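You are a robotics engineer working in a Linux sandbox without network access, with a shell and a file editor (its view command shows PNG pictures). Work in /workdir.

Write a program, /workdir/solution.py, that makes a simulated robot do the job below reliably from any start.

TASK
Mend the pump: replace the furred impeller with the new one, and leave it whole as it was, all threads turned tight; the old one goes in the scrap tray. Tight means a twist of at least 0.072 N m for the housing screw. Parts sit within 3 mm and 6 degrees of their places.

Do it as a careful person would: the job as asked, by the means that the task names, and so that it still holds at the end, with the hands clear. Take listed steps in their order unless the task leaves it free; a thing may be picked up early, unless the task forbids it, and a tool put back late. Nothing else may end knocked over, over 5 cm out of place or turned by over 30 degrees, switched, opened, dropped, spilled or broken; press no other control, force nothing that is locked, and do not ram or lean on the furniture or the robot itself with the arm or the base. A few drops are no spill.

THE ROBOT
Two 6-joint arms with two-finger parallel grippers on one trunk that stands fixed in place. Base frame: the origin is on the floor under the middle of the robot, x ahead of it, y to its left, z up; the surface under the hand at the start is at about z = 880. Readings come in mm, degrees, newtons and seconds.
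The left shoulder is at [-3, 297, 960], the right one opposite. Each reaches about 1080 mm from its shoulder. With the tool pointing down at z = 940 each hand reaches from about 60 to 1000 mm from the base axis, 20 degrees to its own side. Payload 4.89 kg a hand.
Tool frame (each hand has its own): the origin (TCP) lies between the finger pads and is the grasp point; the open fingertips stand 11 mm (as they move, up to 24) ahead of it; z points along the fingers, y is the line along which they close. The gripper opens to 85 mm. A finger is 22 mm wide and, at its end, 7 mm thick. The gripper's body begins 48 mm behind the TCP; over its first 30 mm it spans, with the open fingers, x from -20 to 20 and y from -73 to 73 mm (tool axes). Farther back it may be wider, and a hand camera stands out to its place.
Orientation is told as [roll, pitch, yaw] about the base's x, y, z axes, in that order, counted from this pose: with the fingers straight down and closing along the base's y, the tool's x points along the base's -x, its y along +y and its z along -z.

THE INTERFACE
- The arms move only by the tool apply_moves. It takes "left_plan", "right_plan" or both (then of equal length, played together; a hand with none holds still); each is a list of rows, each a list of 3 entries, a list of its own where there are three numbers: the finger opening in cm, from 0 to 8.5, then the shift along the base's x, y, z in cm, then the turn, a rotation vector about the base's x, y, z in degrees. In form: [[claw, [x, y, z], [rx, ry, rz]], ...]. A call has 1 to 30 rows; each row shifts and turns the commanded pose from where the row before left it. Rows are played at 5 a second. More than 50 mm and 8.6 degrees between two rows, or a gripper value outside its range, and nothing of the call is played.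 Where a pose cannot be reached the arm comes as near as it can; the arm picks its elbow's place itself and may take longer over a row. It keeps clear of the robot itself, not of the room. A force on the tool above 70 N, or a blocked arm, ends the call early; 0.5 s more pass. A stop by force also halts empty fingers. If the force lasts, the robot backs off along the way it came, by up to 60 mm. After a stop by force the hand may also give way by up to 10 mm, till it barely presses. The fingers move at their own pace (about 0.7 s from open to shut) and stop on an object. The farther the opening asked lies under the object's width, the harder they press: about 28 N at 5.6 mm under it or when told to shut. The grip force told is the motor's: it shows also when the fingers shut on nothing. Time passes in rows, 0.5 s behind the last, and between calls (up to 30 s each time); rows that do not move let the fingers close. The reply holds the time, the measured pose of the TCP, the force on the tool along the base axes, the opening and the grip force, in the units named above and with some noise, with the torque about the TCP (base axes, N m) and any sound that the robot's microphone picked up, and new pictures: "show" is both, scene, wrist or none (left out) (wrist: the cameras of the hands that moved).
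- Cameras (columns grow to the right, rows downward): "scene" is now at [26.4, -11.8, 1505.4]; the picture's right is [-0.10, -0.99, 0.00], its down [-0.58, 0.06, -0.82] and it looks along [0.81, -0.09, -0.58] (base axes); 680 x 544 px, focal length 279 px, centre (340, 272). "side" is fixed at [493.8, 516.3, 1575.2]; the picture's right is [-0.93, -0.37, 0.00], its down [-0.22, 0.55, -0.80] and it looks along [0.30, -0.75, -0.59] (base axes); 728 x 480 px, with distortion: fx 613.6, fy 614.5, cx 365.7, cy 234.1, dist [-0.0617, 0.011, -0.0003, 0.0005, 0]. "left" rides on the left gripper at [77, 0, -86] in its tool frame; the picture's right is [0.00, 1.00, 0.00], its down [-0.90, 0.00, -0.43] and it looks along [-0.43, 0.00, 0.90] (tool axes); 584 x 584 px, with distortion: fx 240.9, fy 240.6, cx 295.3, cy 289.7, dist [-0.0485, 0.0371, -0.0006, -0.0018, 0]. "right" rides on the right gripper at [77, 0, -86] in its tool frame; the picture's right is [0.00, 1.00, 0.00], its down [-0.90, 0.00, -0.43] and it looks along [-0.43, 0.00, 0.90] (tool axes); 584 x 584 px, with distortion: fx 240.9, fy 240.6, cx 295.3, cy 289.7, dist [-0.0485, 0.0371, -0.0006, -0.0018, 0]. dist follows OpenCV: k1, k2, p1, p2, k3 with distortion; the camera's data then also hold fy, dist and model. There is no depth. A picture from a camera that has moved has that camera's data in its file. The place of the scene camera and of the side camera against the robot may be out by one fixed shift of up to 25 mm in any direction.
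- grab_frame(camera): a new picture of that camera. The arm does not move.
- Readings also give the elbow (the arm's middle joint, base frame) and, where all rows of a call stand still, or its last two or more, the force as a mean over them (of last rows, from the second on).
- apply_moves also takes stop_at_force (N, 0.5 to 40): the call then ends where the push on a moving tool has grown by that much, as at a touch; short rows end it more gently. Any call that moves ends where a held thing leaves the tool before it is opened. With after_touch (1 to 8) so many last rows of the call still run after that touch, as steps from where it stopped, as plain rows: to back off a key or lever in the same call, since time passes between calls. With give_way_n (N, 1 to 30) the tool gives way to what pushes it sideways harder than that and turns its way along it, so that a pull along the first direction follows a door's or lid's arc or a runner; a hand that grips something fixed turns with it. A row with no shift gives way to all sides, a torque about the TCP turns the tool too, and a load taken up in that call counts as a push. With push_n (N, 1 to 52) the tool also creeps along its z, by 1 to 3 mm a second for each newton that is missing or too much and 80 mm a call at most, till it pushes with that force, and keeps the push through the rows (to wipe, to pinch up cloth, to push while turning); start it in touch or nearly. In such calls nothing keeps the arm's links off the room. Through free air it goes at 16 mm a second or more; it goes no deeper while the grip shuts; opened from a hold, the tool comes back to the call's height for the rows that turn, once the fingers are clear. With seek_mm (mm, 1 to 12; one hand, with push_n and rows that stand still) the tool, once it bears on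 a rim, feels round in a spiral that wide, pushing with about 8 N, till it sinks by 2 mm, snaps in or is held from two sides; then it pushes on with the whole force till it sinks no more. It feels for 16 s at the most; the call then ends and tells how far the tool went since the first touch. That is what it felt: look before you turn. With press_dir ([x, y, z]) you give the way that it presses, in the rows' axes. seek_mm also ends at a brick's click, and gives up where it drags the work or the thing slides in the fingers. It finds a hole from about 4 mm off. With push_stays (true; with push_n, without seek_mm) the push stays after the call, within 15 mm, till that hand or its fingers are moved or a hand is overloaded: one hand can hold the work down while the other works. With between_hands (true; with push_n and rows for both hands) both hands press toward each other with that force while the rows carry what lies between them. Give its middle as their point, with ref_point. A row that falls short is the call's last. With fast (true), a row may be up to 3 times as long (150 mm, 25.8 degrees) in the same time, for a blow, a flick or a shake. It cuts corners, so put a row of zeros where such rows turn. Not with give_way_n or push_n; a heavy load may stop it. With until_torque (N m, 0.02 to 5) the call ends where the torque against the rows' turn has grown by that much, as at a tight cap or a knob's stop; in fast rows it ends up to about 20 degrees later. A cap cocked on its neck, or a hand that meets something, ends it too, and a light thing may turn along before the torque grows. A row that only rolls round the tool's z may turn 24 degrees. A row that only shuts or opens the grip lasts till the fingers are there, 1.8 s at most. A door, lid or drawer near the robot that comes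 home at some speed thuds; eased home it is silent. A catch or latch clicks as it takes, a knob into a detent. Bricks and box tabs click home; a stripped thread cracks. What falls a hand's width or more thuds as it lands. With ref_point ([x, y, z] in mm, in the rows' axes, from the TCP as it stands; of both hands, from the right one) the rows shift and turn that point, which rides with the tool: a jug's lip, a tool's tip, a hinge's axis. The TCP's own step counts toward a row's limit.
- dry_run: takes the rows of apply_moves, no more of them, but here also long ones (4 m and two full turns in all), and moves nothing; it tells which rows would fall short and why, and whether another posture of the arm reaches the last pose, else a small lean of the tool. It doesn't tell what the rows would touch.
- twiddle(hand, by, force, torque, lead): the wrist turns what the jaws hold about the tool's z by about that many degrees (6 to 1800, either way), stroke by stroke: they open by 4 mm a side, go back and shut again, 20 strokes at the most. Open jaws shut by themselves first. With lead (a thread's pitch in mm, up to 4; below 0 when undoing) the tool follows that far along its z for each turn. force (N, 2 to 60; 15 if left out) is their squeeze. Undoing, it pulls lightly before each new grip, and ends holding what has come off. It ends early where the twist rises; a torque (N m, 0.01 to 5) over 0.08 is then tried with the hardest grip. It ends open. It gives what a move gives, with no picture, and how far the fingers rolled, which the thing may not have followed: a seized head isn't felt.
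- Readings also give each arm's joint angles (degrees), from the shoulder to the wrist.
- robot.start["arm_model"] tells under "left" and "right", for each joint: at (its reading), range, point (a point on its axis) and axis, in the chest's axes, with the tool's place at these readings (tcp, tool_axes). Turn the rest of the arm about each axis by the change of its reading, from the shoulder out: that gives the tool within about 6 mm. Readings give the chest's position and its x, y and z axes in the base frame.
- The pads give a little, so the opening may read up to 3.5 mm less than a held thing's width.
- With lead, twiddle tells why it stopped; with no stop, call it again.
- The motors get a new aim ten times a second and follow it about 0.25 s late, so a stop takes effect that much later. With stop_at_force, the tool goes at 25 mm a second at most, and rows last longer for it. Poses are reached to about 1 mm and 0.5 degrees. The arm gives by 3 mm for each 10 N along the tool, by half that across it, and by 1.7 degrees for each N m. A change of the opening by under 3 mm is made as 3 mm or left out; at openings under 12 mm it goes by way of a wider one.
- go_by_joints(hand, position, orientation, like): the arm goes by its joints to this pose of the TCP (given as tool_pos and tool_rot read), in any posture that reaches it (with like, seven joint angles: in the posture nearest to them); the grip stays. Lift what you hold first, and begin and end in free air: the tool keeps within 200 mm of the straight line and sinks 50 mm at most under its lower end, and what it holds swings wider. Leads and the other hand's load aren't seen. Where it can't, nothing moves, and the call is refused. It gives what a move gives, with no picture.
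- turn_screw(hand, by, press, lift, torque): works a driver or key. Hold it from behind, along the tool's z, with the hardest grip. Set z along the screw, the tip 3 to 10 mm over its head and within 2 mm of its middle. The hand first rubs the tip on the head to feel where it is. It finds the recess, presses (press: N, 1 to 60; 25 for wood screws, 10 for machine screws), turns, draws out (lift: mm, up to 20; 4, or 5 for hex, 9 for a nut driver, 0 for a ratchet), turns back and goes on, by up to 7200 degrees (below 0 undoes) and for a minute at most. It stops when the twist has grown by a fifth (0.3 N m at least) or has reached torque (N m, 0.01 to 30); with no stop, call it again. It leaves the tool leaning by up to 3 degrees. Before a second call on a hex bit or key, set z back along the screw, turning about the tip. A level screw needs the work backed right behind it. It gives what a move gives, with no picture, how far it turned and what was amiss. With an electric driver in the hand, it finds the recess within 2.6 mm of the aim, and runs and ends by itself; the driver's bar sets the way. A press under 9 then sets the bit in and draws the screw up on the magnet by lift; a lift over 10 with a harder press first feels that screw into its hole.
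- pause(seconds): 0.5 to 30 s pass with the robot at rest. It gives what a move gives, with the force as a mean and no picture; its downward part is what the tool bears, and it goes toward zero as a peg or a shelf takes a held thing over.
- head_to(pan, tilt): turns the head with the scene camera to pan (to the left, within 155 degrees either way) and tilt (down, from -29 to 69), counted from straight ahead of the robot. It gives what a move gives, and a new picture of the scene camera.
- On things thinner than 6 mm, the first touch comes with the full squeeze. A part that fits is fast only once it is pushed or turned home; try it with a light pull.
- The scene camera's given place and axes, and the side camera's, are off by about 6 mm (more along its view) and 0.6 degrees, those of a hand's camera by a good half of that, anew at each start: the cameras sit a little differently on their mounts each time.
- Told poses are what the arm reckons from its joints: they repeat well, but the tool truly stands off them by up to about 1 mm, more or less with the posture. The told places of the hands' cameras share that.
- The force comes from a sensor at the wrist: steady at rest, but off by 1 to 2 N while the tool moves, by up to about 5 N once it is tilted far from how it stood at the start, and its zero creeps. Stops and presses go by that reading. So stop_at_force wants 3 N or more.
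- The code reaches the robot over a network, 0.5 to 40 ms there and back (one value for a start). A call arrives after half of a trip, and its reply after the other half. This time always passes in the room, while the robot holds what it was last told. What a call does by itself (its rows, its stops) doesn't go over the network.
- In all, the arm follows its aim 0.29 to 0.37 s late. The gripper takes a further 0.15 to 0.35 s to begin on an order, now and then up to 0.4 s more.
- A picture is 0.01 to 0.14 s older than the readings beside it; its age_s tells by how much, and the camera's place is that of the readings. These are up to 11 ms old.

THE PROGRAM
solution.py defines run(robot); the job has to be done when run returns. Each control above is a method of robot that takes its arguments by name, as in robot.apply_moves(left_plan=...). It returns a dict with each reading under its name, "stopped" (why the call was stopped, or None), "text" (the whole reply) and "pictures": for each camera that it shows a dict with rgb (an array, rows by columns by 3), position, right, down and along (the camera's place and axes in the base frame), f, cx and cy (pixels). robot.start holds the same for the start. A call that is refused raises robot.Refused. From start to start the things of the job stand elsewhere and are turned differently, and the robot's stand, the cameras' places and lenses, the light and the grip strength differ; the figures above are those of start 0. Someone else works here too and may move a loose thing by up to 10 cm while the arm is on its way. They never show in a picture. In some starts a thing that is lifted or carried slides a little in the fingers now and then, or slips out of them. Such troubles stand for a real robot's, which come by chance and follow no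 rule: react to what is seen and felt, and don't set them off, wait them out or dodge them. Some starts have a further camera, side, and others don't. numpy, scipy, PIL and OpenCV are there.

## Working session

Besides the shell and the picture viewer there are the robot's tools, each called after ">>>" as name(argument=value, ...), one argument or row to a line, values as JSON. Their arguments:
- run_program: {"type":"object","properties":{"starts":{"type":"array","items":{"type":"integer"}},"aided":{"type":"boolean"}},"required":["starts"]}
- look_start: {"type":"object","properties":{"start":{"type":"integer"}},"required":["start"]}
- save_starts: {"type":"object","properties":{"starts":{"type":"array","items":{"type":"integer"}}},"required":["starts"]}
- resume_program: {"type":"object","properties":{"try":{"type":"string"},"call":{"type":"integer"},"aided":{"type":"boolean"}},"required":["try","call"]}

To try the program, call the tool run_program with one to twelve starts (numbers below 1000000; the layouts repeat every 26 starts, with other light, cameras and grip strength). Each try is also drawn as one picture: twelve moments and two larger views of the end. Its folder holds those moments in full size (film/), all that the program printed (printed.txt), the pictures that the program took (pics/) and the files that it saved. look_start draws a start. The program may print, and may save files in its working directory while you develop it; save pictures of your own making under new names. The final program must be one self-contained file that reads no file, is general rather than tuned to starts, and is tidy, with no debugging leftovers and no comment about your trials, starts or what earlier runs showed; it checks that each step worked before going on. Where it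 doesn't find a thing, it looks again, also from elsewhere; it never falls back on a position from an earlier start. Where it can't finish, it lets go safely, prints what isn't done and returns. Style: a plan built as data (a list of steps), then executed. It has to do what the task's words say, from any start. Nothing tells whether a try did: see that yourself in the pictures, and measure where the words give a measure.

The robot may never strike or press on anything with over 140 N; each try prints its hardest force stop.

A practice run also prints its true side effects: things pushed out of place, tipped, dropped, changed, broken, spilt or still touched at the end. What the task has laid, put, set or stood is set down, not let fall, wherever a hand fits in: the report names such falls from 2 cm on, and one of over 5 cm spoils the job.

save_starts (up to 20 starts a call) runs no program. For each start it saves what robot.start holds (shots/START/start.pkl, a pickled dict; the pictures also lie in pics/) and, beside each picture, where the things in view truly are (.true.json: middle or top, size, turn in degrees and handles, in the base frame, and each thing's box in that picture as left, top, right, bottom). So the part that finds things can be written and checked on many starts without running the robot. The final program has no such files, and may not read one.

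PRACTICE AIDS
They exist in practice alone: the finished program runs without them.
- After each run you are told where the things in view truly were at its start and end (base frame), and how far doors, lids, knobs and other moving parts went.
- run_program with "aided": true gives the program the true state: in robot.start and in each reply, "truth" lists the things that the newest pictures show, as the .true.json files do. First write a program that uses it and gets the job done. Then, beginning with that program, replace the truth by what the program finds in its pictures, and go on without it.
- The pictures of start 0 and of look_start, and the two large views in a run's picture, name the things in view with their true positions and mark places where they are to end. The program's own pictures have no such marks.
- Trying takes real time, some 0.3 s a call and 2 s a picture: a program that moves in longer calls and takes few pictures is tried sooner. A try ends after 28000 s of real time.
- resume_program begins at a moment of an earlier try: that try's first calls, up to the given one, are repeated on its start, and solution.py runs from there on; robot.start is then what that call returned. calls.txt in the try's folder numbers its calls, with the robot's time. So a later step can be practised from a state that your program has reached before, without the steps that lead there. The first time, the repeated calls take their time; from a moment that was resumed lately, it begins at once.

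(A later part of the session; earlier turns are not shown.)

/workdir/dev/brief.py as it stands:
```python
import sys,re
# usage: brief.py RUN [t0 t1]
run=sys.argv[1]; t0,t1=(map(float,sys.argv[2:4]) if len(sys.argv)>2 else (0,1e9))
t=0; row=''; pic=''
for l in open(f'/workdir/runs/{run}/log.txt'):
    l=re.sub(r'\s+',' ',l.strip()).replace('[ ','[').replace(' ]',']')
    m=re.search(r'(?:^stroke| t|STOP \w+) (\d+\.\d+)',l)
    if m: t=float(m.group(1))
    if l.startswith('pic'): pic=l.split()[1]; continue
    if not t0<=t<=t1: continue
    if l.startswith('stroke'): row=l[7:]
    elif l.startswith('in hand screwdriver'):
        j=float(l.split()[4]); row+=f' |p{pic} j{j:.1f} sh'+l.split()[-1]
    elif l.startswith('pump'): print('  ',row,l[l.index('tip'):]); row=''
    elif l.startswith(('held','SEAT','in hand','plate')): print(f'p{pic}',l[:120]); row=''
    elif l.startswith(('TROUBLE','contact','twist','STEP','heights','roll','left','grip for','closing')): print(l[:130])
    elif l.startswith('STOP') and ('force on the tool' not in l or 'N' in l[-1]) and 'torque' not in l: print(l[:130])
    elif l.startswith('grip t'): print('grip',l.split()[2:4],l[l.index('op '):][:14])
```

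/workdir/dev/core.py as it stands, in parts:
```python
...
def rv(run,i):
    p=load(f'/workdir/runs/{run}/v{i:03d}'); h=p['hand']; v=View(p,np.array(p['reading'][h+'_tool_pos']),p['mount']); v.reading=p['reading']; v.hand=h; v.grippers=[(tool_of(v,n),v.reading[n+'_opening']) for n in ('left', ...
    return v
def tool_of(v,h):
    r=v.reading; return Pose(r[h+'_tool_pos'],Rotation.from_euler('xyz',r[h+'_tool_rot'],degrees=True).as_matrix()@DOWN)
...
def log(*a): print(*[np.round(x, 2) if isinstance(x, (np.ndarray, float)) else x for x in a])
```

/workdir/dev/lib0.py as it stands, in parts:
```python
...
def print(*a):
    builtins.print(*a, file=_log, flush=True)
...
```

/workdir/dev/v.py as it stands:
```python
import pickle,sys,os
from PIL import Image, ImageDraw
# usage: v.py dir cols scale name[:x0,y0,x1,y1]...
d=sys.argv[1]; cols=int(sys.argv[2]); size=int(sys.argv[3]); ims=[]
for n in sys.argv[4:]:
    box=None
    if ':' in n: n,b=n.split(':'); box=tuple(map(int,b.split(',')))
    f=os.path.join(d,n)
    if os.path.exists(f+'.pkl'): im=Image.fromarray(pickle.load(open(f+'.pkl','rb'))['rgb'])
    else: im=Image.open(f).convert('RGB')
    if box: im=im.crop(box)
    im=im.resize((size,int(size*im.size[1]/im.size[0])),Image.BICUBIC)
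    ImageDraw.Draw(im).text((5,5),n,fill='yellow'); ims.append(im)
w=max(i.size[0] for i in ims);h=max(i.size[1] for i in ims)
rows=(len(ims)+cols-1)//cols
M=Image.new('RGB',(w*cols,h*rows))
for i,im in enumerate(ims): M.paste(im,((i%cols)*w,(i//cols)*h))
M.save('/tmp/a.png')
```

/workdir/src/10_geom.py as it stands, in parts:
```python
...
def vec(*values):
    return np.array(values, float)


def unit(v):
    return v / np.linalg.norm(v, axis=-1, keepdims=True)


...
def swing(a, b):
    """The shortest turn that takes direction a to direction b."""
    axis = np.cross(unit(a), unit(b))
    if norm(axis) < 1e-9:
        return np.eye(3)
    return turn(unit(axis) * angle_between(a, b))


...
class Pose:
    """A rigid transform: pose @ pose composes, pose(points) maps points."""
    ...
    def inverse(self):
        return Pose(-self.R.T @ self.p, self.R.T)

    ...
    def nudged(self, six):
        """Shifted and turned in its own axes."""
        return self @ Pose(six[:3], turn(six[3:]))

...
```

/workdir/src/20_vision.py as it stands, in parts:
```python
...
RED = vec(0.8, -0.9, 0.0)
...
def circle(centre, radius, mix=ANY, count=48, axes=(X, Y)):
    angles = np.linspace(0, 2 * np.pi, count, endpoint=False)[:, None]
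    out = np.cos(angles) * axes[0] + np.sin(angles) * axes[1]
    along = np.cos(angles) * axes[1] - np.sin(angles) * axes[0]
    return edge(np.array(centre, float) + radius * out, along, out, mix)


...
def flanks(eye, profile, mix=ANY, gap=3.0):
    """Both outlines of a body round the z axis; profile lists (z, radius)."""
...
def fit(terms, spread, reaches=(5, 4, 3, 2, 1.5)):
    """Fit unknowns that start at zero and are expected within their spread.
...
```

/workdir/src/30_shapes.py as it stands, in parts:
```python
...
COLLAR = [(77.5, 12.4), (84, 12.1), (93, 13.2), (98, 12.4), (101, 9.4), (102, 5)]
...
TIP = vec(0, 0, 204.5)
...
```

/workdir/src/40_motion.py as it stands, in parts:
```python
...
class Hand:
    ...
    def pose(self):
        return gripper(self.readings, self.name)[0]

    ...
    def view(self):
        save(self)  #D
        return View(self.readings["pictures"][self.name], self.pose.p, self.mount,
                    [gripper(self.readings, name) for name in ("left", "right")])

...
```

View /tmp/a.png

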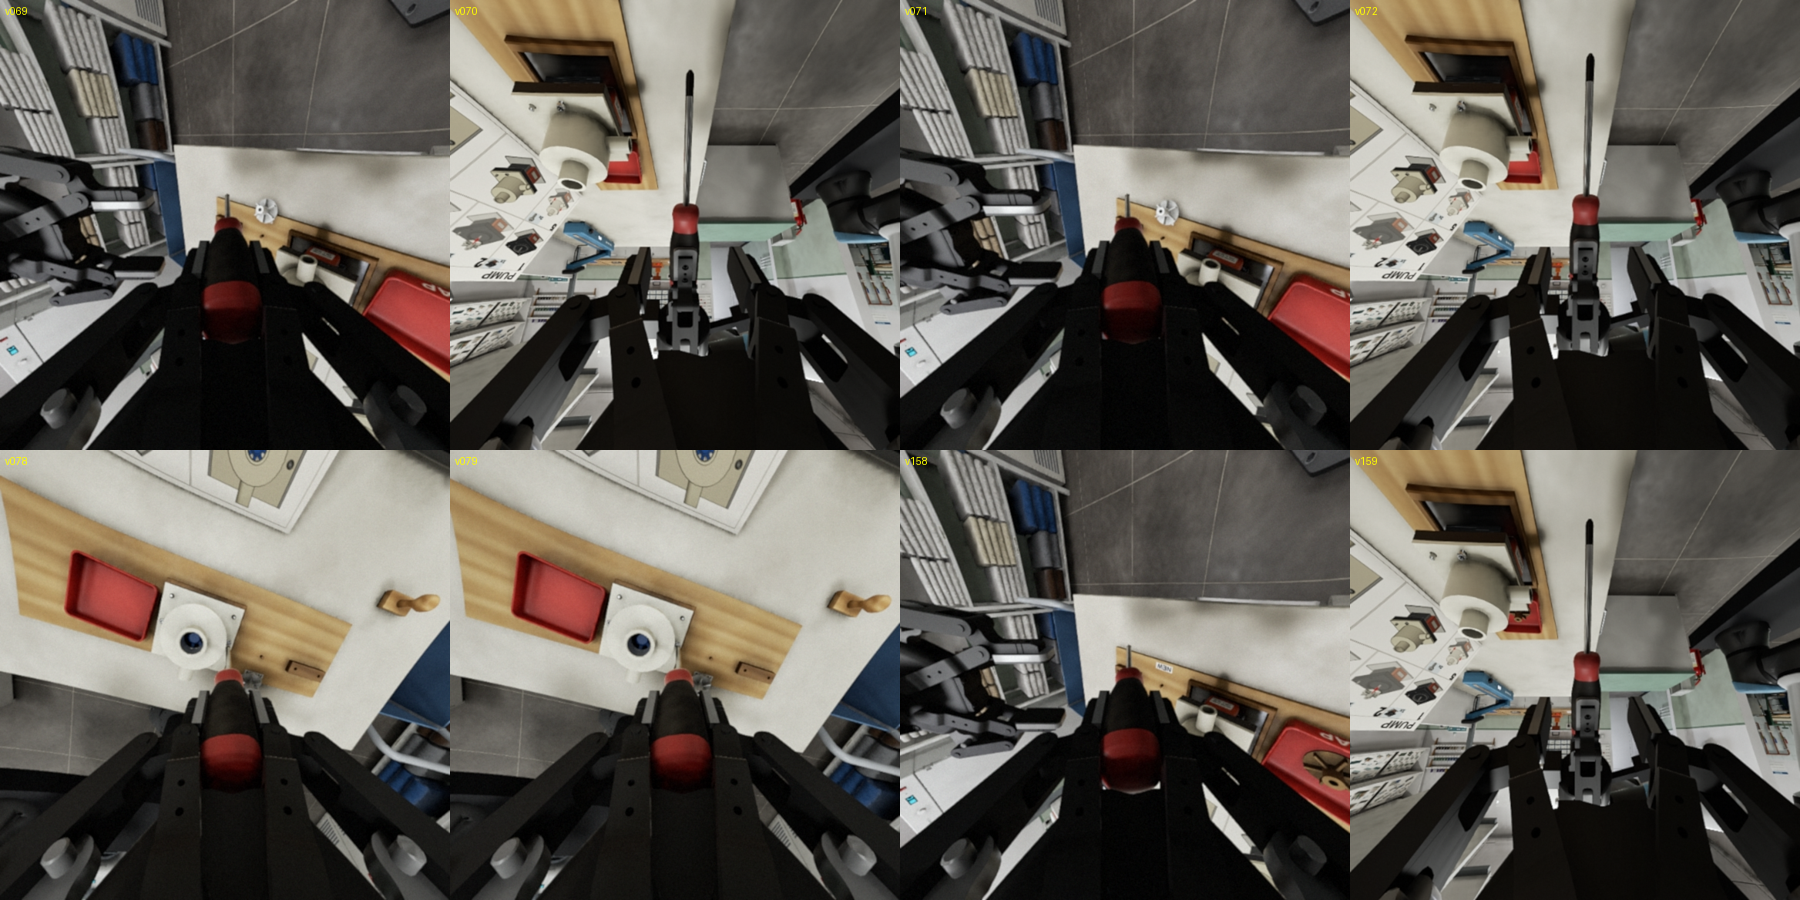

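```bash
cd /workdir && for s in 4 9; do echo == $s; python3 dev/brief.py 020_start$s | cut -c1-125 | grep -E "held|in hand|SEAT|TROUBLE|STEP (undo|ti|take off the h|put)|j[2-9]\.|j1\.[5-9]|heights|^left" | sed -E 's/\[[^]]*\] \[[^]]*\] [-0-9. ]*\|/|/'; done; echo == 7; python3 dev/brief.py 020_start7 520 640;  grep -A60 "STEP put the screwdriver back" runs/020_start7/log.txt | grep -v "T " | cut -c1-170 | head -50
```

```text
== 4
STEP calibrate the main hand's camera t 19.2
STEP undo the left screw t 32.8
p10 held right [-41.49 -0.04 13.51] [163. -0.64 11.63] moved [0.23 -0.58 -0.92] 0.53
p12 held left [-87.01 -0.86 6.3] [117.48 0.44 5.22] moved [-0.87 0.74 -0.91] 0.62
p14 held right [0.01 -0.55 -43.47] [-1.2 -0.04 161.03] moved [-1.73 -0.75 -2.76] 0.8
   213.0 |p23 j4.1 sh0.6 tip [2.24 -1.53 159.32]
heights [7.47 8.02 8.89 9.28 10.02 10.64 8.83]
TROUBLE the screw does not come up t 234.7
STEP undo the left screw t 240.1
p26 held right [-0.29 -0.75 -47.76] [2.78 0.27 156.71] moved [0.54 1.81 -2.61] 0.77
p28 held right [-0.16 -0.7 -47.57] [2.72 0.4 156.91] moved [-0.06 0.13 0.2] 0.78
p30 held left [-85.43 -0.65 5.42] [119.07 -0.27 4.41] moved [-0.14 -0.37 -0.63] 0.61
p32 held right [0.39 -0.27 -39.26] [0.52 -0.84 165.24] moved [-0.65 -1.02 0.83] 0.81
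    |p34 j3.9 sh0.68 tip [-0.51 -0.19 161.49]
heights [10.93 11.12 11.27 11.11]
STEP undo the right screw t 356.2
p40 held right [0.45 -0.54 -43.55] [-0.25 0. 160.95] moved [0.25 0.19 -0.55] 0.78
   384.8 |p43 j3.4 sh0.53 tip [-3.5 -0.7 161.58]
   396.4 |p44 j4.8 sh0.51 tip [-7.78 -1.05 159.51]
TROUBLE the screwdriver has slid too far in the grip t 407.1
STEP undo the right screw t 412.5
p46 held right [0.41 -0.77 -47.8] [1.51 0.15 156.69] moved [9.3 1.2 -2.81] 0.77
p48 held right [-0.03 -0.76 -48.25] [1.6 0.14 156.24] moved [0.08 -0.01 -0.45] 0.72
p50 held left [-85.46 -0.55 6.4] [119.04 -0.27 5.98] moved [0.16 0.1 -0.18] 0.65
p52 held right [0.25 -0.23 -40.03] [-0.75 -0.74 164.47] moved [-0.3 -1. 0.6] 0.78
   490.5 |p55 j1.8 sh0.62 tip [-1.22 -0.24 162.83]
   502.4 |p56 j3.4 sh0.5 tip [-4.62 -0.25 162.32]
   514.4 |p57 j1.5 sh0.56 tip [-4.61 0.19 160.86]
   527.8 |p58 j5.4 sh0.46 tip [-1.95 0.45 156.21]
TROUBLE the screwdriver has slid too far in the grip t 537.7
STEP undo the right screw t 543.2
p60 held right [0.54 -0.79 -49.24] [-1.56 0.16 155.25] moved [0.39 -0.29 -0.96] 0.78
p62 held right [0.58 -0.71 -48.97] [-1.34 0.13 155.52] moved [0.22 -0.04 0.27] 0.81
p64 held left [-86.37 -0.07 6.32] [118.13 -0.44 5.9] moved [-0.34 0.14 0.39] 0.56
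p66 held right [0.36 -0.26 -39.65] [-0.54 -1.32 164.85] moved [-0.26 -0.41 0.39] 0.72
    |p68 j3.0 sh0.53 tip [0.79 -1.01 162.2]
heights [9.87 10.5 10.75 11.48 11.27 11.47]
STEP take off the housing t 675.1
p76 held right [0.2 -0.49 -42.88] [0.34 -0.23 161.62] moved [-0.45 0.78 -0.58] 0.79
p81 in hand housing jump 1.39 [0.14 0.04 -0.02] 0.78
left [0.02 -0.31 0.1]
p87 in hand strainer jump 2.11 [0.99 -0.04 -1.74] 0.7
left [0.37 0.06 1.83]
STEP put the furred impeller in the scrap tray t 785.6
p93 in hand furred impeller jump 0.58 [-0.27 -0.09 0.51] 0.25
left [-0.14 -0.12 -0.52]
p100 in hand new impeller jump 0.22 [0.04 0.09 0.01] 0.65
left [0.14 -0.32 -0.]
p102 SEAT new impeller [-0.22 -0.16 0.66] 0.03 0.3 0.94
p106 in hand strainer jump 3.73 [1.29 -0.01 3.49] 0.72
left [0.22 -0.61 3.14]
STOP right 904.6 stopped in row 2 (right hand): it sank and bears again, or is held from two sides; the commanded pose is now
left [-2.1 -2.75 4.02]
left [0.29 -1.44 2.12]
p108 SEAT strainer [0.59 -0.81 0.89] 9.16 0.46 0.85
TROUBLE the strainer does not sit right t 932.4
p112 in hand strainer jump 0.83 [-0.09 0.01 0.41] 0.74
left [-0.03 0.13 0.4]
p114 SEAT strainer [-1.23 0.14 0.67] -0.28 0.99 0.78
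p118 in hand housing jump 0.55 [0.01 0.01 -0.01] 0.79
left [-0.34 0.28 0.1]
p120 SEAT housing [-0.93 0.14 0.13] 0.17 0.26 0.74
STEP tighten the left screw t 1011.5
p122 held left [-85.99 -0.78 5.75] [118.51 0.13 5.68] moved [-0.34 -0.48 0.1] 0.64
p124 held right [-0.59 -0.5 -39.64] [0.4 0.04 164.86] moved [-0.28 -0.8 0.46] 0.76
   1141.5 |p134 j2.3 sh0.8 tip [2.2 -0.05 163.4]
STEP tighten the right screw t 1169.7
p137 held right [-0.74 -0.71 -42.12] [2.74 0. 162.35] moved [0.54 0.06 -1.05] 0.8
   1233.4 |p143 j2.8 sh0.7 tip [3.65 -0.15 159.75]
   1261.4 |p145 j2.2 sh0.7 tip [3.92 -0.02 157.58]
STEP put the screwdriver back t 1319.0
p150 held right [-1.42 -0.78 -47.71] [3.87 0.44 156.72] moved [-0.05 0.46 -0.87] 0.78
p152 held left [-85.44 0.76 5.94] [119.06 -0.29 7.13] moved [-0.01 -0.12 0.36] 0.48
== 9
STEP calibrate the main hand's camera t 17.6
STEP undo the left screw t 31.0
p10 held right [-41.46 -0.15 13.83] [163.02 -0.5 10.98] moved [0.18 -0.93 -2.17] 0.52
p12 held left [-86.02 -2.44 7.08] [118.43 1.98 6.17] moved [0. 2.27 -0.17] 0.56
p14 held right [-1.36 -0.73 -40.26] [-0.05 -0.5 164.23] moved [0.81 -1.22 0.52] 0.62
heights [7.54 8.1 8.6 9.18 9.71 10.47 11.01 11.38 11.34 11.34]
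STEP undo the right screw t 245.0
p28 held right [-1.27 -0.52 -40.87] [0.31 -0.59 163.63] moved [0.36 -0.08 -0.61] 0.65
   272.4 |p31 j2.9 sh0.52 tip [-2.47 -0.02 164.02]
   283.7 |p32 j3.1 sh0.51 tip [-5.57 -0.25 164.23]
   310.3 |p34 j1.6 sh0.57 tip [-7.21 -0.39 164.39]
TROUBLE the screwdriver has slid too far in the grip t 321.1
STEP undo the right screw t 326.5
p36 held right [-0.12 -0.33 -41.17] [-3.37 -0.81 163.3] moved [3.84 -0.42 -1.08] 0.55
p38 held right [-0.11 -1.05 -40.87] [-3.13 0.09 163.61] moved [0.25 0.9 0.3] 0.52
p40 held left [-86.17 -0.89 4.91] [118.33 0.09 5.92] moved [-0.18 0. 1.56] 0.53
p42 held right [0.14 -0.1 -39.88] [1.32 -1.12 164.62] moved [0.56 -1.33 0.24] 0.6
heights [9.67 10.27 10.8 11.39 11.47 11.48]
STEP take off the housing t 469.9
p53 held right [0.4 -0.6 -40.4] [0.46 -0.51 164.1] moved [0.31 -0.16 -0.74] 0.56
p58 in hand housing jump 1.57 [0.56 -0.09 -0.81] 0.65
left [0.66 0.31 0.]
p64 in hand strainer jump 0.92 [0.92 0. 0.11] 0.43
left [0.1 0.61 -0.1]
STEP put the furred impeller in the scrap tray t 576.5
p70 in hand furred impeller jump 0.68 [-0.33 -0.02 0.35] 0.25
TROUBLE the furred impeller has moved in the fingers t 600.2
STEP put the furred impeller in the scrap tray t 602.5
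p72 in hand furred impeller jump 0.72 [-0.38 -0.05 0.4] 0.27
left [0.48 0.26 -0.31]
p79 in hand new impeller jump 1.67 [0.88 -0.08 -0.16] 0.58
left [0.33 -0.38 -0.2]
p81 SEAT new impeller [-0.28 -0.65 1.15] -0.22 0.22 0.89
p85 in hand strainer jump 0.8 [0.75 0.14 0.26] 0.63
left [0.05 -0.71 -0.1]
p87 SEAT strainer [-0.8 -0.96 1.38] -0.24 0.22 0.85
p91 in hand housing jump 0.29 [0.12 0.16 -0.19] 0.63
left [0.06 -0.41 0.1]
p93 SEAT housing [-0.34 0.09 0.35] 0.5 0.22 0.73
STEP tighten the left screw t 749.1
p95 held left [-85.12 -1.33 5.82] [119.37 0.29 6.73] moved [-0.18 0.94 1.01] 0.57
p97 held right [-0.33 0.05 -40.35] [1.76 -1.24 164.13] moved [0.25 -2.05 0.77] 0.56
STEP tighten the right screw t 906.2
p109 held right [0.14 -0.59 -40.7] [1.26 -0.27 163.8] moved [-0.5 0.96 -0.33] 0.57
    |p111 j1.6 sh0.48 tip [1.26 -1.84 163.68]
   940.0 |p112 j2.0 sh0.67 tip [1.28 0.11 164.07]
STEP put the screwdriver back t 1065.6
p123 held right [0.03 0.03 -40.88] [1.26 -1.11 163.61] moved [-0.02 -1.22 -0.46] 0.56
p125 held left [-86.46 -0.4 5.64] [118.04 -0.02 4.69] moved [-0.46 0.88 -0.67] 0.65
== 7
grip ['520.4', 'left'] op 15.7 38.3 J
p65 in hand new impeller jump 2.06 [0.98 -0.03 -0.76] 0.73
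left [-0.69 0.22 21.33]
STOP left 536.5 stopped in row 2 (left hand): it sank and bears again, or is held from two sides; the commanded pose is now the me
left [-0.06 0.22 0.82]
p67 plate [745.06 80.32 954.61] 0.88 0.68
p67 SEAT new impeller [0.31 0.26 1.06] -7.64 0.3 0.96
TROUBLE the new impeller does not sit right t 545.9
STEP fit the new impeller t 545.9
grip for new impeller 0 0 8.0
grip ['559.5', 'left'] op 16.0 37.8 J
p71 in hand new impeller jump 0.96 [0.34 0.02 -0.25] 0.6
left [0.03 -0.55 -0.1]
p73 plate [745.37 80.19 954.61] 0.86 0.7
p73 SEAT new impeller [-0.26 -0.55 1.13] 0.33 0.11 0.96
STEP fit the strainer t 581.6
grip for strainer 0 0 8.0
grip ['595.5', 'left'] op 16.0 37.3 J
p77 in hand strainer jump 0.45 [0.08 -0.08 -0.18] 0.82
left [0.76 -0.21 0.1]
p79 plate [745.62 80.07 954.61] 0.75 0.68
p79 SEAT strainer [0.28 -0.22 1.3] -0.27 0.42 0.92
STEP fit the housing t 620.2
grip for housing 0 0 8.0
grip ['635.1', 'left'] op 31.7 37.5 J
p83 in hand housing jump 1.08 [-0.16 -0.22 0.26] 0.7
STEP put the screwdriver back t 947.4
  pic 112 left
  pic 113 right
held left [ -0.31   0.22 -41.28] [  2.31  -0.71 163.2 ] moved [ 0.66  0.34 -0.59] 0.45
closing -179.86
roll -0.22
   STOP right 979.7 stopped in row 9 (right hand): the force on the tool changed by as much as was asked; the commanded pose now lies on the row's line, as far along as t
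  pic 114 right
      fit screwdriver [804.48   6.31 908.99] 0.1 93.5 share 0.64 colour 1.0
      fit screwdriver [803.46  11.89 899.41] 1.8 102.2 share 0.68 colour 1.0
      fit screwdriver [800.28 -83.85 895.45] 176.9 79.0 share 0.37 colour 1.0
      fit screwdriver [824.85 -84.07 889.69] -179.0 91.1 share 0.17 colour 1.0
TROUBLE the screwdriver has not stayed in its place t 985.1
STEP put the screwdriver back t 991.4
  pic 115 right
      fit screwdriver [802.64  11.07 902.66] 2.1 105.4 share 0.62 colour 1.0
      fit screwdriver [804.85   9.14 890.26] 0.5 99.7 share 0.6 colour 1.0
      fit screwdriver [807.8  -76.96 897.07] -175.9 95.9 share 0.27 colour 1.0
      fit screwdriver [821.02 -88.69 897.92] 175.6 97.0 share 0.17 colour 1.0
      fit screwdriver [ 772.59  -67.31 1168.59] 78.5 167.2 share 0.29 colour 1.0
      fit screwdriver [ 776.04    4.4  1155.16] 125.2 160.9 share 0.07 colour 1.0
      fit screwdriver [ 787.28   30.38 1155.12] 35.4 165.6 share 0.26 colour 1.0
      fit screwdriver [804.33  14.2  893.75] 0.2 94.6 share 0.65 colour 1.0
      fit screwdriver [800.07 -80.85 888.08] 177.0 73.7 share 0.39 colour 1.0
      fit screwdriver [820.63  30.99 899.59] -1.6 67.8 share 0.17 colour 1.0
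  pic 116 right
      fit screwdriver [803.25  12.56 897.86] 0.5 97.4 share 0.46 colour 1.0
   STOP right 1005.2 stopped in row 10 (right hand): the force on the tool changed by as much as was asked; the commanded pose now lies on the row's line, as far along as
TROUBLE the fingers met something on their way to the screwdriver t 1005.2
STEP put the screwdriver back t 1010.3
  pic 117 right
      fit screwdriver [804.5   10.96 895.14] 0.5 97.6 share 0.58 colour 1.0
      fit screwdriver [803.82  11.7  896.41] 1.7 101.4 share 0.65 colour 1.0
      fit screwdriver [807.03 -73.94 897.63] -177.6 105.2 share 0.26 colour 1.0
      fit screwdriver [819.34 -87.77 904.75] 178.1 84.9 share 0.2 colour 1.0
  pic 118 right
      fit screwdriver [803.54  11.41 898.35] 1.8 101.9 share 0.11 colour 1.0
TROUBLE the screwdriver is no longer where it was seen t 1016.0
STEP put the screwdriver back t 1021.4
  pic 119 right
      fit screwdriver [803.35  11.62 899.55] 1.8 103.6 share 0.65 colour 1.0
      fit screwdriver [804.39   8.45 892.95] 1.2 103.6 share 0.52 colour 1.0
      fit screwdriver [808.8  -73.91 895.71] -174.4 105.3 share 0.22 colour 1.0
      fit screwdriver [822.58 -10.64 898.44] 179.9 89.7 share 0.13 colour 1.0
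      fit screwdriver [ 773.69  -70.19 1170.56] 79.0 168.9 share 0.27 colour 1.0
      fit screwdriver [ 775.09  -83.48 1170.64] 36.1 163.8 share 0.12 colour 1.0
      fit screwdriver [ 769.61  -52.73 1169.7 ] -137.6 166.0 share 0.12 colour 1.0
      fit screwdriver [804.77  11.97 892.11] 0.4 98.1 share 0.6 colour 1.0
      fit screwdriver [799.7  -80.19 886.86] 174.8 74.3 share 0.27 colour 1.0
      fit screwdriver [817.7  36.5 900.5] 2.0 74.1 share 0.19 colour 1.0
```

```bash
cd /workdir && python3 dev/v.py runs/020_start9 6 300 v029:245,225,345,465 v030:245,225,345,465 v031:245,225,345,465 v032:245,225,345,465 v033:245,225,345,465 v034:245,225,345,465 v029:275,240,315,300 v030:275,240,315,300 v031:275,240,315,300 v032:275,240,315,300 v033:275,240,315,300 v034:275,240,315,300
```

```text
(no output)
```

View /tmp/a.png

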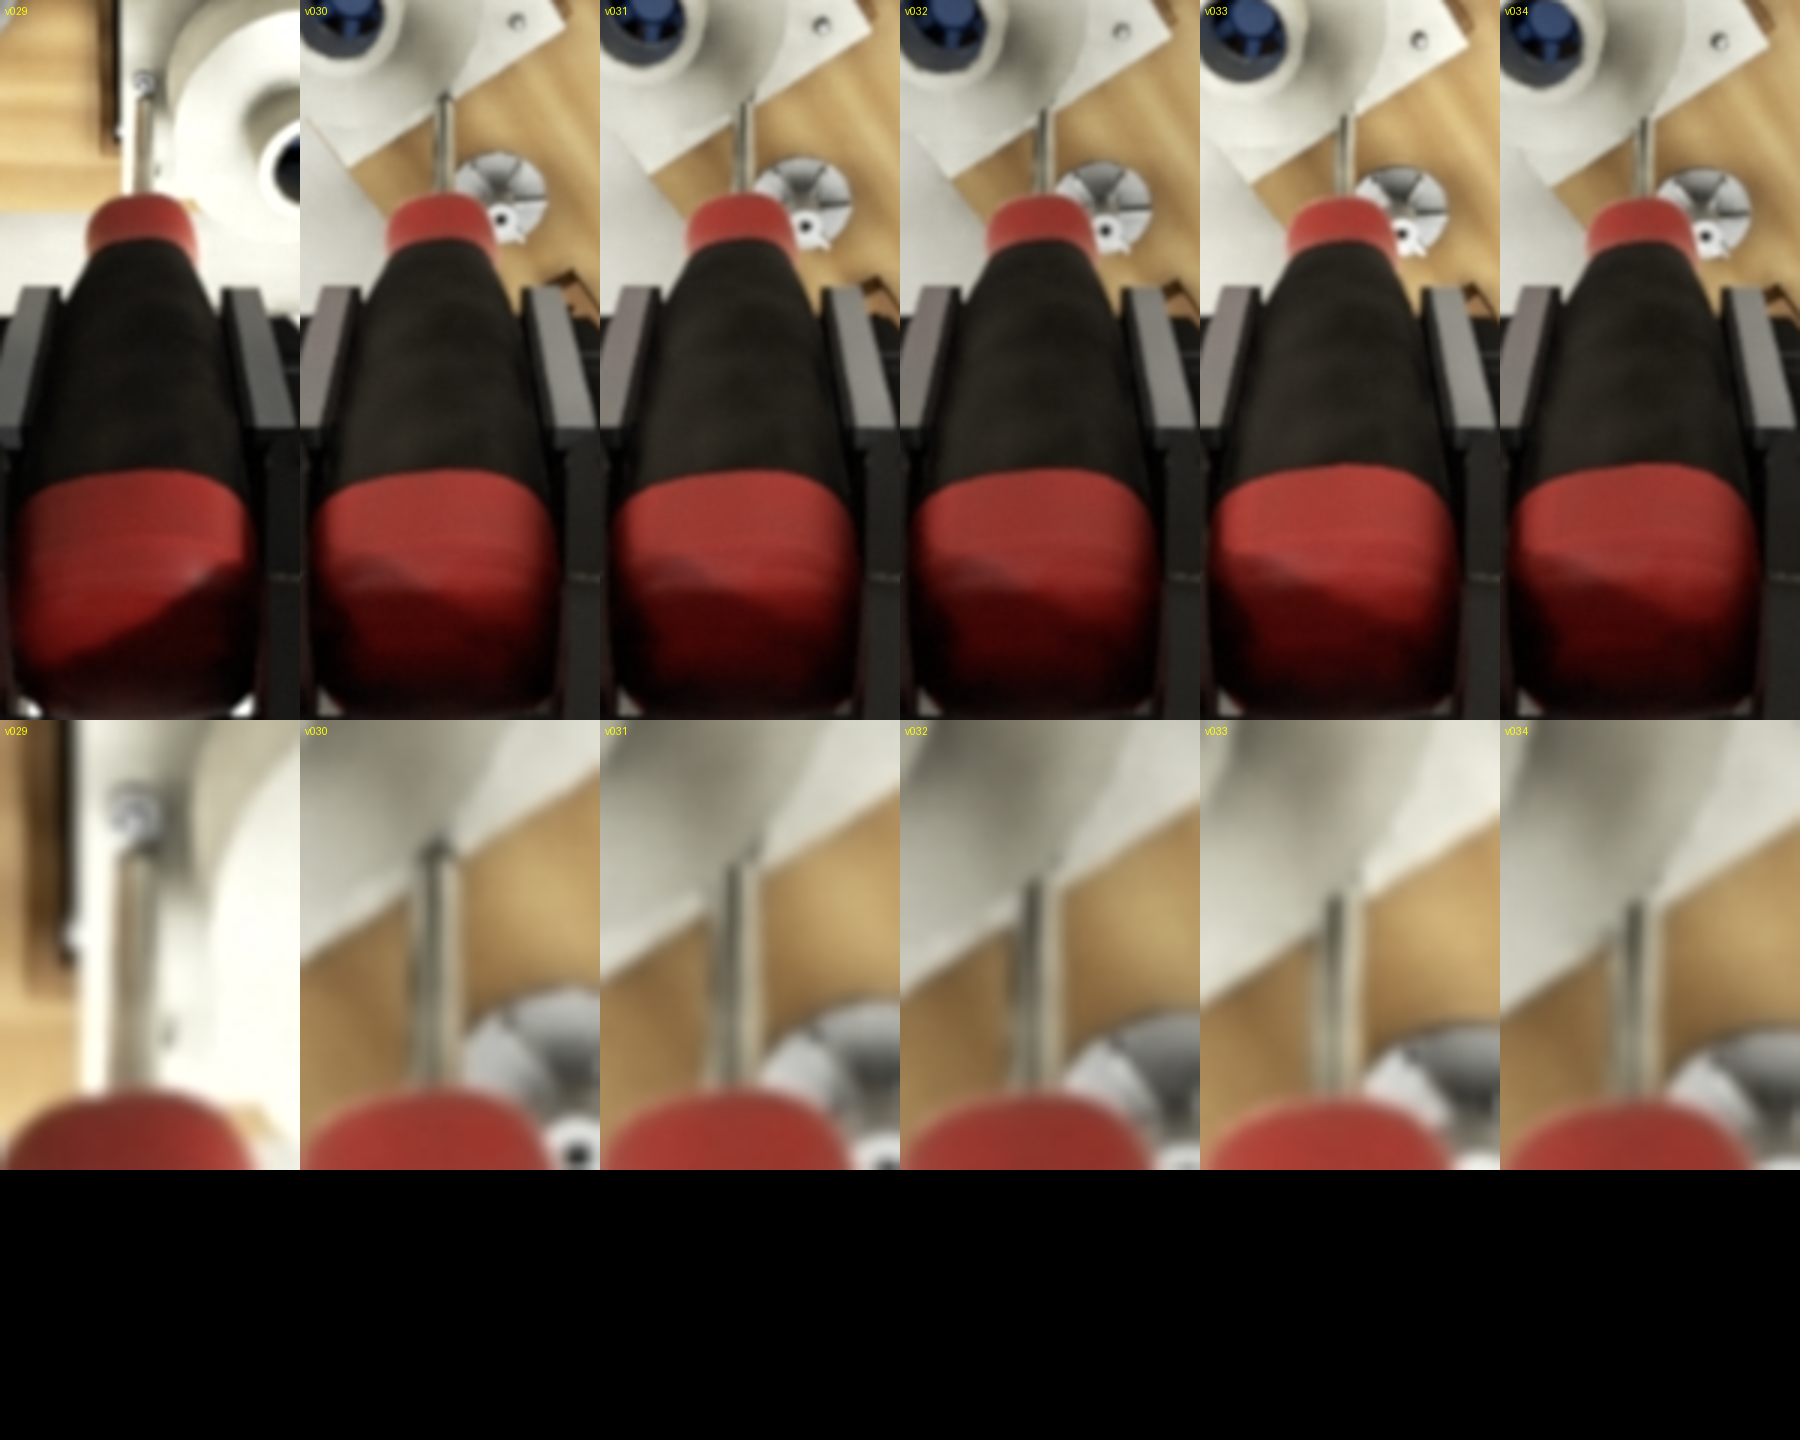

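```bash
cd /workdir/dev && cat > t19.py <<'E'
import core,re,sys
from core import *
quiet=core.log; core.log=lambda *a: None
def arc(z,radius,out,eye,least=0.5,count=72):
    ring=circle(z*Z,radius,RED,count)
    ring=ring[np.sum(unit((eye-ring[:,:3])*vec(1,1,0))*ring[:,6:9],axis=1)>least]
    ring[:,6:9]=out; return ring
def bands(eye):
    return np.vstack([arc(16.3,16.3,Z,eye,0.55),arc(77.5,12.4,-Z,eye,0.5),arc(97.5,12.5,Z,eye,0.6),flanks(eye,COLLAR[1:3],RED,1.0)])
def own(view,guess,spread,reaches=(6,4,3,2,1.5)):
    pads=Pose(Z*12); start=view.pose.inverse()@tool_of(view,view.hand)
    held=lambda x: pads.nudged(x)@pads.inverse()@guess
    x,(sh,)=fit([(view,bands,lambda x:start@held(x))],spread,reaches); return held(x),sh
def series(run):
    pic=None; out=[]; 
    for l in open(f'/workdir/runs/{run}/log.txt'):
        w=l.split()
        if w[0]=='pic': pic=int(w[1])
        elif w[0]=='held':
            a=[np.array(x.split(),float) for x in re.findall(r'\[([^]]*)\]',l)]
            if a[0][2]<-25: out.append(('held',pic-1,a[0],a[1]))
            else: out.append(('across',))
        elif l.strip().startswith('in hand screwdriver'): out.append(('own',pic))
    return out
def mk(a,b): return Pose(a,swing(Z,b-a))
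if __name__=='__main__':
  for s in sys.argv[2:]:
    run=f'020_start{s}'; print('==',s); g=None; row=''
    for e in series(run):
        if e[0]=='across': g=None; continue
        v=rv(run,e[1])
        if e[0]=='held':
            t=mk(e[2],e[3])
            if g is not None:
                g,sh=own(v,g,eval(sys.argv[1])); print('  ',row,'| end',g(TIP).round(1)); row=''
            g,sh=own(v,t,vec(2,1,0,0.5,2,0)); print('held p',e[1],e[2],e[3],'own',g.p.round(1),g(TIP).round(1),'diff',(g(TIP)-e[3]).round(1),round(sh,2))
        else:
            g,sh=own(v,g,eval(sys.argv[1])); t=g(TIP); row+=f' ({t[0]:.1f} {t[1]:.1f} {t[2]-160:.1f})'
E
python3 t19.py "vec(0.5,0.5,1,0.3,2,0)" 0 3 9 2
```

```text
== 0
held p 13 [ -0.08  -0.46 -39.23] [  2.43  -0.62 165.25] own [  0.1   0.1 -39.2] [  1.7  -0.3 165.3] diff [-0.8  0.3  0. ] 0.67
    (1.3 -0.3 5.3) (1.2 -0.2 5.3) (1.8 -0.2 5.3) (1.9 -0.3 5.2) (2.1 -0.3 5.2) (2.1 -0.3 5.1) (1.8 -0.4 5.1) (1.8 -0.5 5.1) (1.9 -0.6 5.1) (2.2 -0.6 5.0) (2.4 -0.6 5.0) (2.1 -0.6 5.0) | end [  1.9  -0.7 164.9]
held p 27 [ -0.49  -0.69 -39.73] [  2.51  -0.38 164.75] own [ -0.3  -0.3 -39.7] [  2.    0.1 164.8] diff [-0.5  0.5  0. ] 0.65
    (1.7 0.2 5.0) (1.3 0.2 5.0) (1.0 0.2 4.9) (1.2 0.3 4.8) (1.1 0.2 4.7) (1.1 0.2 4.7) (0.8 0.1 4.5) (1.1 0.1 4.5) (1.2 -0.0 4.5) (1.6 0.0 4.4) (1.2 -0.0 4.3) (1.2 -0.0 4.3) | end [  1.8  -0.  164.4]
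held p 41 [ -0.49  -0.55 -40.45] [  2.63  -0.48 164.03] own [ -0.4  -0.1 -40.5] [  2.4  -0.1 164. ] diff [-0.2  0.4 -0. ] 0.69
held p 83 [ -0.53   0.02 -41.09] [ -1.04  -1.64 163.4 ] own [ -0.2   0.4 -41.1] [ -1.5  -1.7 163.4] diff [-0.4 -0.  -0. ] 0.71
    (-1.4 -1.5 3.6) (-1.3 -1.6 3.6) (-1.0 -1.6 3.6) (-1.1 -1.6 3.6) (-0.9 -1.6 3.6) (-1.1 -1.6 3.6) (-1.4 -1.8 3.5) (-2.1 -1.9 3.5) (-2.9 -2.1 3.3) (-2.3 -2.1 3.4) (-2.6 -2.3 3.3) (-2.6 -2.4 3.3) | end [ -2.8  -2.3 163.2]
held p 97 [ -0.22  -0.67 -41.48] [ -2.89  -0.49 163.  ] own [  0.1  -0.  -41.5] [ -2.7   0.  163. ] diff [0.2 0.5 0. ] 0.66
    (-3.5 0.1 3.1) (-3.1 0.1 3.2) (-2.7 0.1 3.2) (-3.2 0.1 3.2) (-3.0 -0.0 3.2) (-3.2 -0.0 3.2) (-2.9 -0.1 3.2) (-3.2 -0.2 3.1) (-3.2 -0.2 3.0) (-3.6 -0.3 3.0) (-3.1 -0.3 3.1) | end [ -3.5  -0.4 163. ]
held p 110 [ -0.    -0.81 -42.08] [ -3.19   0.16 162.39] own [  0.5  -0.4 -42.1] [ -3.5   0.4 162.4] diff [-0.3  0.3 -0. ] 0.65
== 3
held p 11 [ -0.61  -0.74 -40.53] [ -0.46   0.22 163.97] own [ -0.4   0.1 -40.5] [ -0.3   1.  164. ] diff [ 0.1  0.8 -0. ] 0.66
    (-0.7 1.0 4.1) (-0.7 0.8 4.2) (-0.7 0.7 4.1) (-1.2 0.6 4.2) (-1.3 0.5 4.1) (-1.5 0.5 4.1) (-1.4 0.4 4.1) (-1.7 0.3 4.0) (-1.5 0.3 4.0) (-1.6 0.3 3.9) (-1.6 0.2 3.9) (-1.9 0.2 3.9) | end [ -2.2   0.3 163.8]
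held p 25 [ -0.11  -0.46 -41.21] [ -1.3   -0.31 163.28] own [  0.5   0.1 -41.2] [ -2.3   0.1 163.3] diff [-1.   0.4 -0. ] 0.66
    (-1.9 0.1 3.3) (-1.0 0.2 3.2) (-1.7 0.2 3.2) (-1.9 0.2 3.2) (-2.0 0.2 3.2) (-2.0 0.1 3.2) (-2.0 0.0 3.1) (-2.0 0.0 3.1) (-2.2 0.0 3.1) (-2.2 0.1 3.0) (-2.5 -0.1 3.0) (-2.1 -0.1 3.0) | end [ -2.8  -0.  162.8]
held p 39 [  0.19  -0.41 -41.99] [ -2.24  -1.08 162.5 ] own [  0.6   0.1 -42. ] [ -2.6  -0.7 162.5] diff [-0.3  0.4 -0. ] 0.67
held p 81 [ -0.44  -0.46 -40.13] [  0.37  -0.13 164.37] own [  0.3   0.1 -40.1] [ -0.4   0.3 164.4] diff [-0.8  0.4 -0. ] 0.68
    (-0.3 0.3 4.4) (-0.4 0.4 4.4) (-0.1 0.3 4.3) (-0.3 0.2 4.3) (-0.2 0.1 4.3) (-0.5 0.1 4.2) (-0.2 0.1 4.2) (-0.1 -0.0 4.1) (-0.3 -0.2 4.2) (-0.1 -0.2 4.0) (-0.1 -0.2 3.9) (2.9 -0.3 3.9) | end [  2.7  -0.2 163.8]
held p 95 [ -0.88  -0.38 -41.04] [  3.27  -0.4  163.41] own [ -0.5   0.  -41. ] [  2.6   0.1 163.4] diff [-0.7  0.5  0. ] 0.74
    | end [  2.5   0.2 163.4]
held p 97 [ -1.39  -0.51 -40.96] [  3.29  -0.46 163.48] own [ -0.6  -0.  -41. ] [  2.6   0.1 163.5] diff [-0.7  0.6  0. ] 0.71
held p 101 [ -0.61  -0.51 -39.44] [  1.11  -0.01 165.05] own [  0.3  -0.1 -39.4] [  0.4   0.5 165.1] diff [-0.7  0.5  0. ] 0.7
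    (0.6 0.5 5.1) (0.8 0.5 5.1) (1.4 0.6 5.1) (1.5 0.5 5.1) (1.7 0.6 5.0) (1.4 0.6 4.9) (1.6 0.6 5.0) (1.8 0.5 5.0) (1.5 0.5 4.9) (2.0 0.3 4.9) (1.6 0.3 4.8) | end [  1.7   0.6 164.8]
held p 114 [ -0.91  -0.76 -39.74] [  1.9    0.4  164.74] own [ -0.3  -0.1 -39.7] [  1.5   1.1 164.7] diff [-0.4  0.7  0. ] 0.68
== 9
held p 13 [ -1.36  -0.73 -40.26] [ -0.05  -0.5  164.23] own [ -0.7  -0.1 -40.3] [ -1.3  -0.2 164.2] diff [-1.2  0.3 -0. ] 0.69
    (-0.9 -0.4 4.3) (-1.4 -0.2 4.2) (-0.7 -0.1 4.2) (-0.8 -0.0 4.1) (-0.7 -0.1 4.1) (-0.3 -0.2 4.1) (-0.9 -0.2 4.1) (-0.6 -0.2 4.1) (-0.6 -0.1 4.0) (-0.5 -0.2 4.0) (-0.6 -0.2 4.0) (-0.4 -0.3 4.0) | end [ -0.2  -0.4 164. ]
held p 27 [ -1.27  -0.52 -40.87] [  0.31  -0.59 163.63] own [ -0.5  -0.1 -40.9] [ -0.8  -0.8 163.6] diff [-1.1 -0.2 -0. ] 0.68
    (-1.1 -0.9 3.6) (-0.5 -0.7 3.6) (-0.7 -0.5 3.6) (-1.9 -0.4 3.5) (-3.3 -0.1 3.3) (-4.2 -0.0 3.3) | end [ -4.3  -0.3 163.3]
held p 35 [ -0.12  -0.33 -41.17] [ -3.37  -0.81 163.3 ] own [  0.5   0.2 -41.2] [ -4.3  -0.6 163.3] diff [-1.   0.2 -0. ] 0.68
    | end [ -4.5  -0.6 163.3]
held p 37 [ -0.11  -1.05 -40.87] [ -3.13   0.09 163.61] own [  0.4  -0.3 -40.9] [ -4.6   0.4 163.6] diff [-1.5  0.3 -0. ] 0.61
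held p 41 [  0.14  -0.1  -39.88] [  1.32  -1.12 164.62] own [  0.7   0.3 -39.9] [  0.7  -1.  164.6] diff [-0.6  0.2 -0. ] 0.65
    (0.7 -0.9 4.7) (0.6 -0.7 4.7) (0.5 -0.6 4.6) (0.5 -0.3 4.6) (0.1 -0.3 4.6) (-0.2 -0.3 4.6) (0.0 -0.3 4.6) (-0.1 -0.3 4.6) (0.1 -0.2 4.5) | end [ -0.3  -0.3 164.5]
held p 52 [  0.4  -0.6 -40.4] [  0.46  -0.51 164.1 ] own [  1.5  -0.  -40.4] [ -0.5  -0.3 164.1] diff [-1.   0.3 -0. ] 0.62
held p 96 [ -0.33   0.05 -40.35] [  1.76  -1.24 164.13] own [ -0.2   0.3 -40.4] [  1.6  -1.4 164.1] diff [-0.2 -0.2  0. ] 0.65
    (1.2 -1.6 4.2) (1.0 -1.7 4.3) (1.2 -1.6 4.4) (0.8 -1.7 4.4) (0.6 -1.9 4.3) (1.3 -1.9 4.3) (0.8 -2.1 4.2) (1.1 -2.2 4.3) (0.9 -2.2 4.3) (0.8 -2.3 4.3) | end [  1.2  -2.2 164.2]
held p 108 [  0.14  -0.59 -40.7 ] [  1.26  -0.27 163.8 ] own [  0.7  -0.1 -40.7] [ -0.1  -0.3 163.8] diff [-1.4 -0.   0. ] 0.69
    (-0.3 -0.3 3.8) (-0.1 -0.1 3.9) (0.1 -0.2 3.9) (-0.4 -0.2 3.8) (-0.3 -0.3 3.8) (-0.3 -0.3 3.8) (0.3 -0.4 3.8) (0.4 -0.4 3.8) (0.4 -0.4 3.7) (0.7 -0.4 3.8) (0.7 -0.4 3.7) (1.0 -0.5 3.7) | end [  0.7  -0.6 163.7]
held p 122 [  0.03   0.03 -40.88] [  1.26  -1.11 163.61] own [  0.1   0.3 -40.9] [  0.9  -1.  163.6] diff [-0.4  0.1  0. ] 0.7
== 2
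held p 13 [  0.84  -0.27 -39.4 ] [  0.53  -0.88 165.1 ] own [  0.6   0.3 -39.4] [  1.   -0.7 165.1] diff [ 0.4  0.2 -0. ] 0.63
    (0.9 -0.6 5.0) (0.7 -0.5 5.0) (0.2 -0.5 4.9) (-0.2 -0.6 4.8) (-0.4 -0.7 4.8) (-0.9 -0.8 4.7) (-0.9 -0.9 4.7) (-1.0 -1.0 4.6) (-0.8 -1.1 4.6) (-1.1 -0.9 3.1) (-0.9 -0.9 3.0) (-4.6 -0.4 2.5) (-8.2 -0.7 2.1) (-9.0 -0.7 2.1) | end [ -9.8  -0.7 161.9]
held p 29 [  1.35  -0.41 -49.31] [  0.63  -0.73 155.19] own [  1.1  -0.1 -49.3] [  0.2  -1.2 155.2] diff [-0.4 -0.5 -0. ] 0.64
    | end [ -0.3  -1.3 155.1]
held p 31 [  1.58  -0.67 -49.36] [  0.6   -0.67 155.14] own [  1.   -0.2 -49.4] [ -0.1  -1.1 155.1] diff [-0.7 -0.4 -0. ] 0.54
held p 35 [  0.07  -0.23 -40.02] [ -0.23  -1.25 164.48] own [ -0.2   0.2 -40. ] [ -0.1  -1.4 164.5] diff [ 0.1 -0.1 -0. ] 0.7
    (-0.1 -1.4 4.5) (0.1 -1.2 4.4) (-0.7 -1.0 4.4) (-0.9 -1.1 4.4) (-1.4 -1.1 4.4) (-1.4 -1.1 4.3) (-1.5 -1.1 4.3) | end [ -1.1  -1.2 164.3]
held p 44 [  0.65  -0.1  -40.34] [ -1.74  -1.2  164.14] own [  0.6   0.4 -40.3] [ -1.5  -0.6 164.1] diff [0.2 0.6 0. ] 0.61
    (-1.8 -0.7 4.1) (-2.2 -0.5 4.0) (-2.4 -0.5 3.9) (-2.2 -0.4 3.8) (-2.3 -0.4 3.8) (-2.7 -0.5 3.7) (-1.9 -0.5 2.5) (-2.7 -0.5 2.3) (-3.2 -0.6 2.3) (-8.5 -0.4 1.4) (-8.7 -0.4 1.1) (-10.9 -0.4 0.6) | end [-10.3  -0.5 160.5]
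held p 58 [  1.34  -0.2  -48.78] [ -2.83  -0.37 155.68] own [  1.2   0.1 -48.8] [ -3.   -0.7 155.7] diff [-0.2 -0.3 -0. ] 0.69
    | end [ -2.6  -0.6 155.8]
held p 60 [  1.52  -0.21 -48.82] [ -2.88  -0.43 155.63] own [  1.3   0.1 -48.8] [ -2.5  -0.3 155.6] diff [0.3 0.1 0. ] 0.7
held p 64 [  0.49   0.2  -39.38] [ -0.15  -1.94 165.1 ] own [  0.3   0.3 -39.4] [  0.2  -2.  165.1] diff [ 0.3 -0.1  0. ] 0.65
    (0.2 -1.9 4.9) (-0.6 -1.8 5.1) (-5.7 -1.6 4.4) (-5.9 -1.4 4.2) (-9.8 -1.2 3.7) (-10.4 -1.1 3.6) (-10.4 -1.0 3.6) (-10.6 -0.9 3.5) (-13.3 -0.7 3.1) (-13.4 -0.7 2.9) (-13.5 -0.6 2.9) (-13.4 -0.6 2.8) | end [-12.2  -0.6 162.9]
held p 78 [  1.04  -0.45 -49.46] [ -0.25  -0.15 155.03] own [  1.1  -0.  -49.5] [ -0.5  -0.4 155. ] diff [-0.3 -0.3  0. ] 0.65
    | end [ -0.2  -0.4 155.1]
held p 80 [  1.47  -0.88 -49.29] [ -0.16  -0.01 155.21] own [  1.   -0.1 -49.3] [ -0.    0.2 155.2] diff [ 0.1  0.2 -0. ] 0.58
held p 84 [  0.83  -0.17 -40.23] [ -1.47  -0.95 164.26] own [  0.6   0.3 -40.2] [ -1.2  -0.6 164.3] diff [ 0.3  0.4 -0. ] 0.6
    (-1.6 -0.5 4.2) (-2.0 -0.4 4.1) (-2.2 -0.3 4.1) (-2.3 -0.2 4.0) (-2.0 -0.1 4.0) (-2.2 -0.1 4.0) | end [ -1.6  -0.2 164. ]
held p 92 [  0.44  -0.08 -40.19] [ -1.62  -0.96 164.3 ] own [  0.5   0.6 -40.2] [ -1.4  -0.6 164.3] diff [ 0.2  0.3 -0. ] 0.64
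held p 134 [ -0.13  -0.65 -39.7 ] [ -1.29  -0.76 164.79] own [ -1.1  -0.2 -39.7] [ -1.   -0.2 164.8] diff [0.3 0.6 0. ] 0.64
    (-0.9 -0.2 4.7) (-1.2 -0.0 3.5) (-1.1 -0.1 3.4) (-1.1 -0.2 2.2) (-1.5 -0.2 2.0) (-1.0 -0.2 2.1) (-0.8 -0.2 2.1) (-0.8 -0.2 2.0) (-10.4 -0.3 1.2) | end [ -8.1  -0.  161.3]
held p 145 [  0.15  -0.84 -49.28] [ -0.12   0.06 155.22] own [ -0.4  -0.2 -49.3] [ -0.   -0.1 155.2] diff [ 0.1 -0.2 -0. ] 0.66
    | end [  0.1  -0.  155.3]
held p 147 [ -0.21  -0.57 -49.36] [ -0.1   -0.23 155.14] own [ -0.2  -0.1 -49.4] [ -0.2  -0.2 155.1] diff [-0.1  0.  -0. ] 0.65
held p 151 [ -0.72  -0.29 -39.18] [ -0.55  -0.7  165.32] own [ -0.6   0.2 -39.2] [ -0.7  -0.5 165.3] diff [-0.1  0.2 -0. ] 0.68
    (-2.8 -0.5 5.0) (-2.4 -0.8 4.8) (-1.7 -0.8 4.6) (-1.1 -0.8 4.4) | end [ -0.6  -0.7 164.3]
held p 157 [ -1.32  -0.81 -43.38] [  4.13  -0.08 161.04] own [ -1.7  -0.2 -43.4] [  4.1   0.  161. ] diff [-0.   0.1 -0. ] 0.62
    | end [  4.2   0.1 161.1]
held p 159 [ -1.38  -0.7  -43.26] [  3.98  -0.06 161.17] own [ -1.8  -0.2 -43.3] [  3.9  -0.2 161.2] diff [-0.  -0.1 -0. ] 0.68
held p 163 [ -0.27   0.03 -40.38] [  0.29  -1.71 164.11] own [ -0.5   0.6 -40.4] [  0.8  -1.5 164.1] diff [ 0.5  0.2 -0. ] 0.63
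    (0.7 -1.5 4.0) (0.8 -1.5 4.0) (1.0 -1.6 4.0) (0.7 -1.6 3.9) (0.7 -1.7 3.9) (0.4 -1.7 3.9) (0.5 -1.6 3.9) (0.6 -1.8 3.9) (0.6 -1.8 3.9) (0.6 -1.8 3.8) (-6.9 -1.9 3.0) (-7.0 -2.0 2.6) | end [ -6.3  -1.9 162.5]
held p 177 [ -0.44  -0.11 -45.02] [ -0.1   -0.45 159.48] own [ -0.6   0.4 -45. ] [  0.6  -0.3 159.5] diff [ 0.7  0.2 -0. ] 0.59
```

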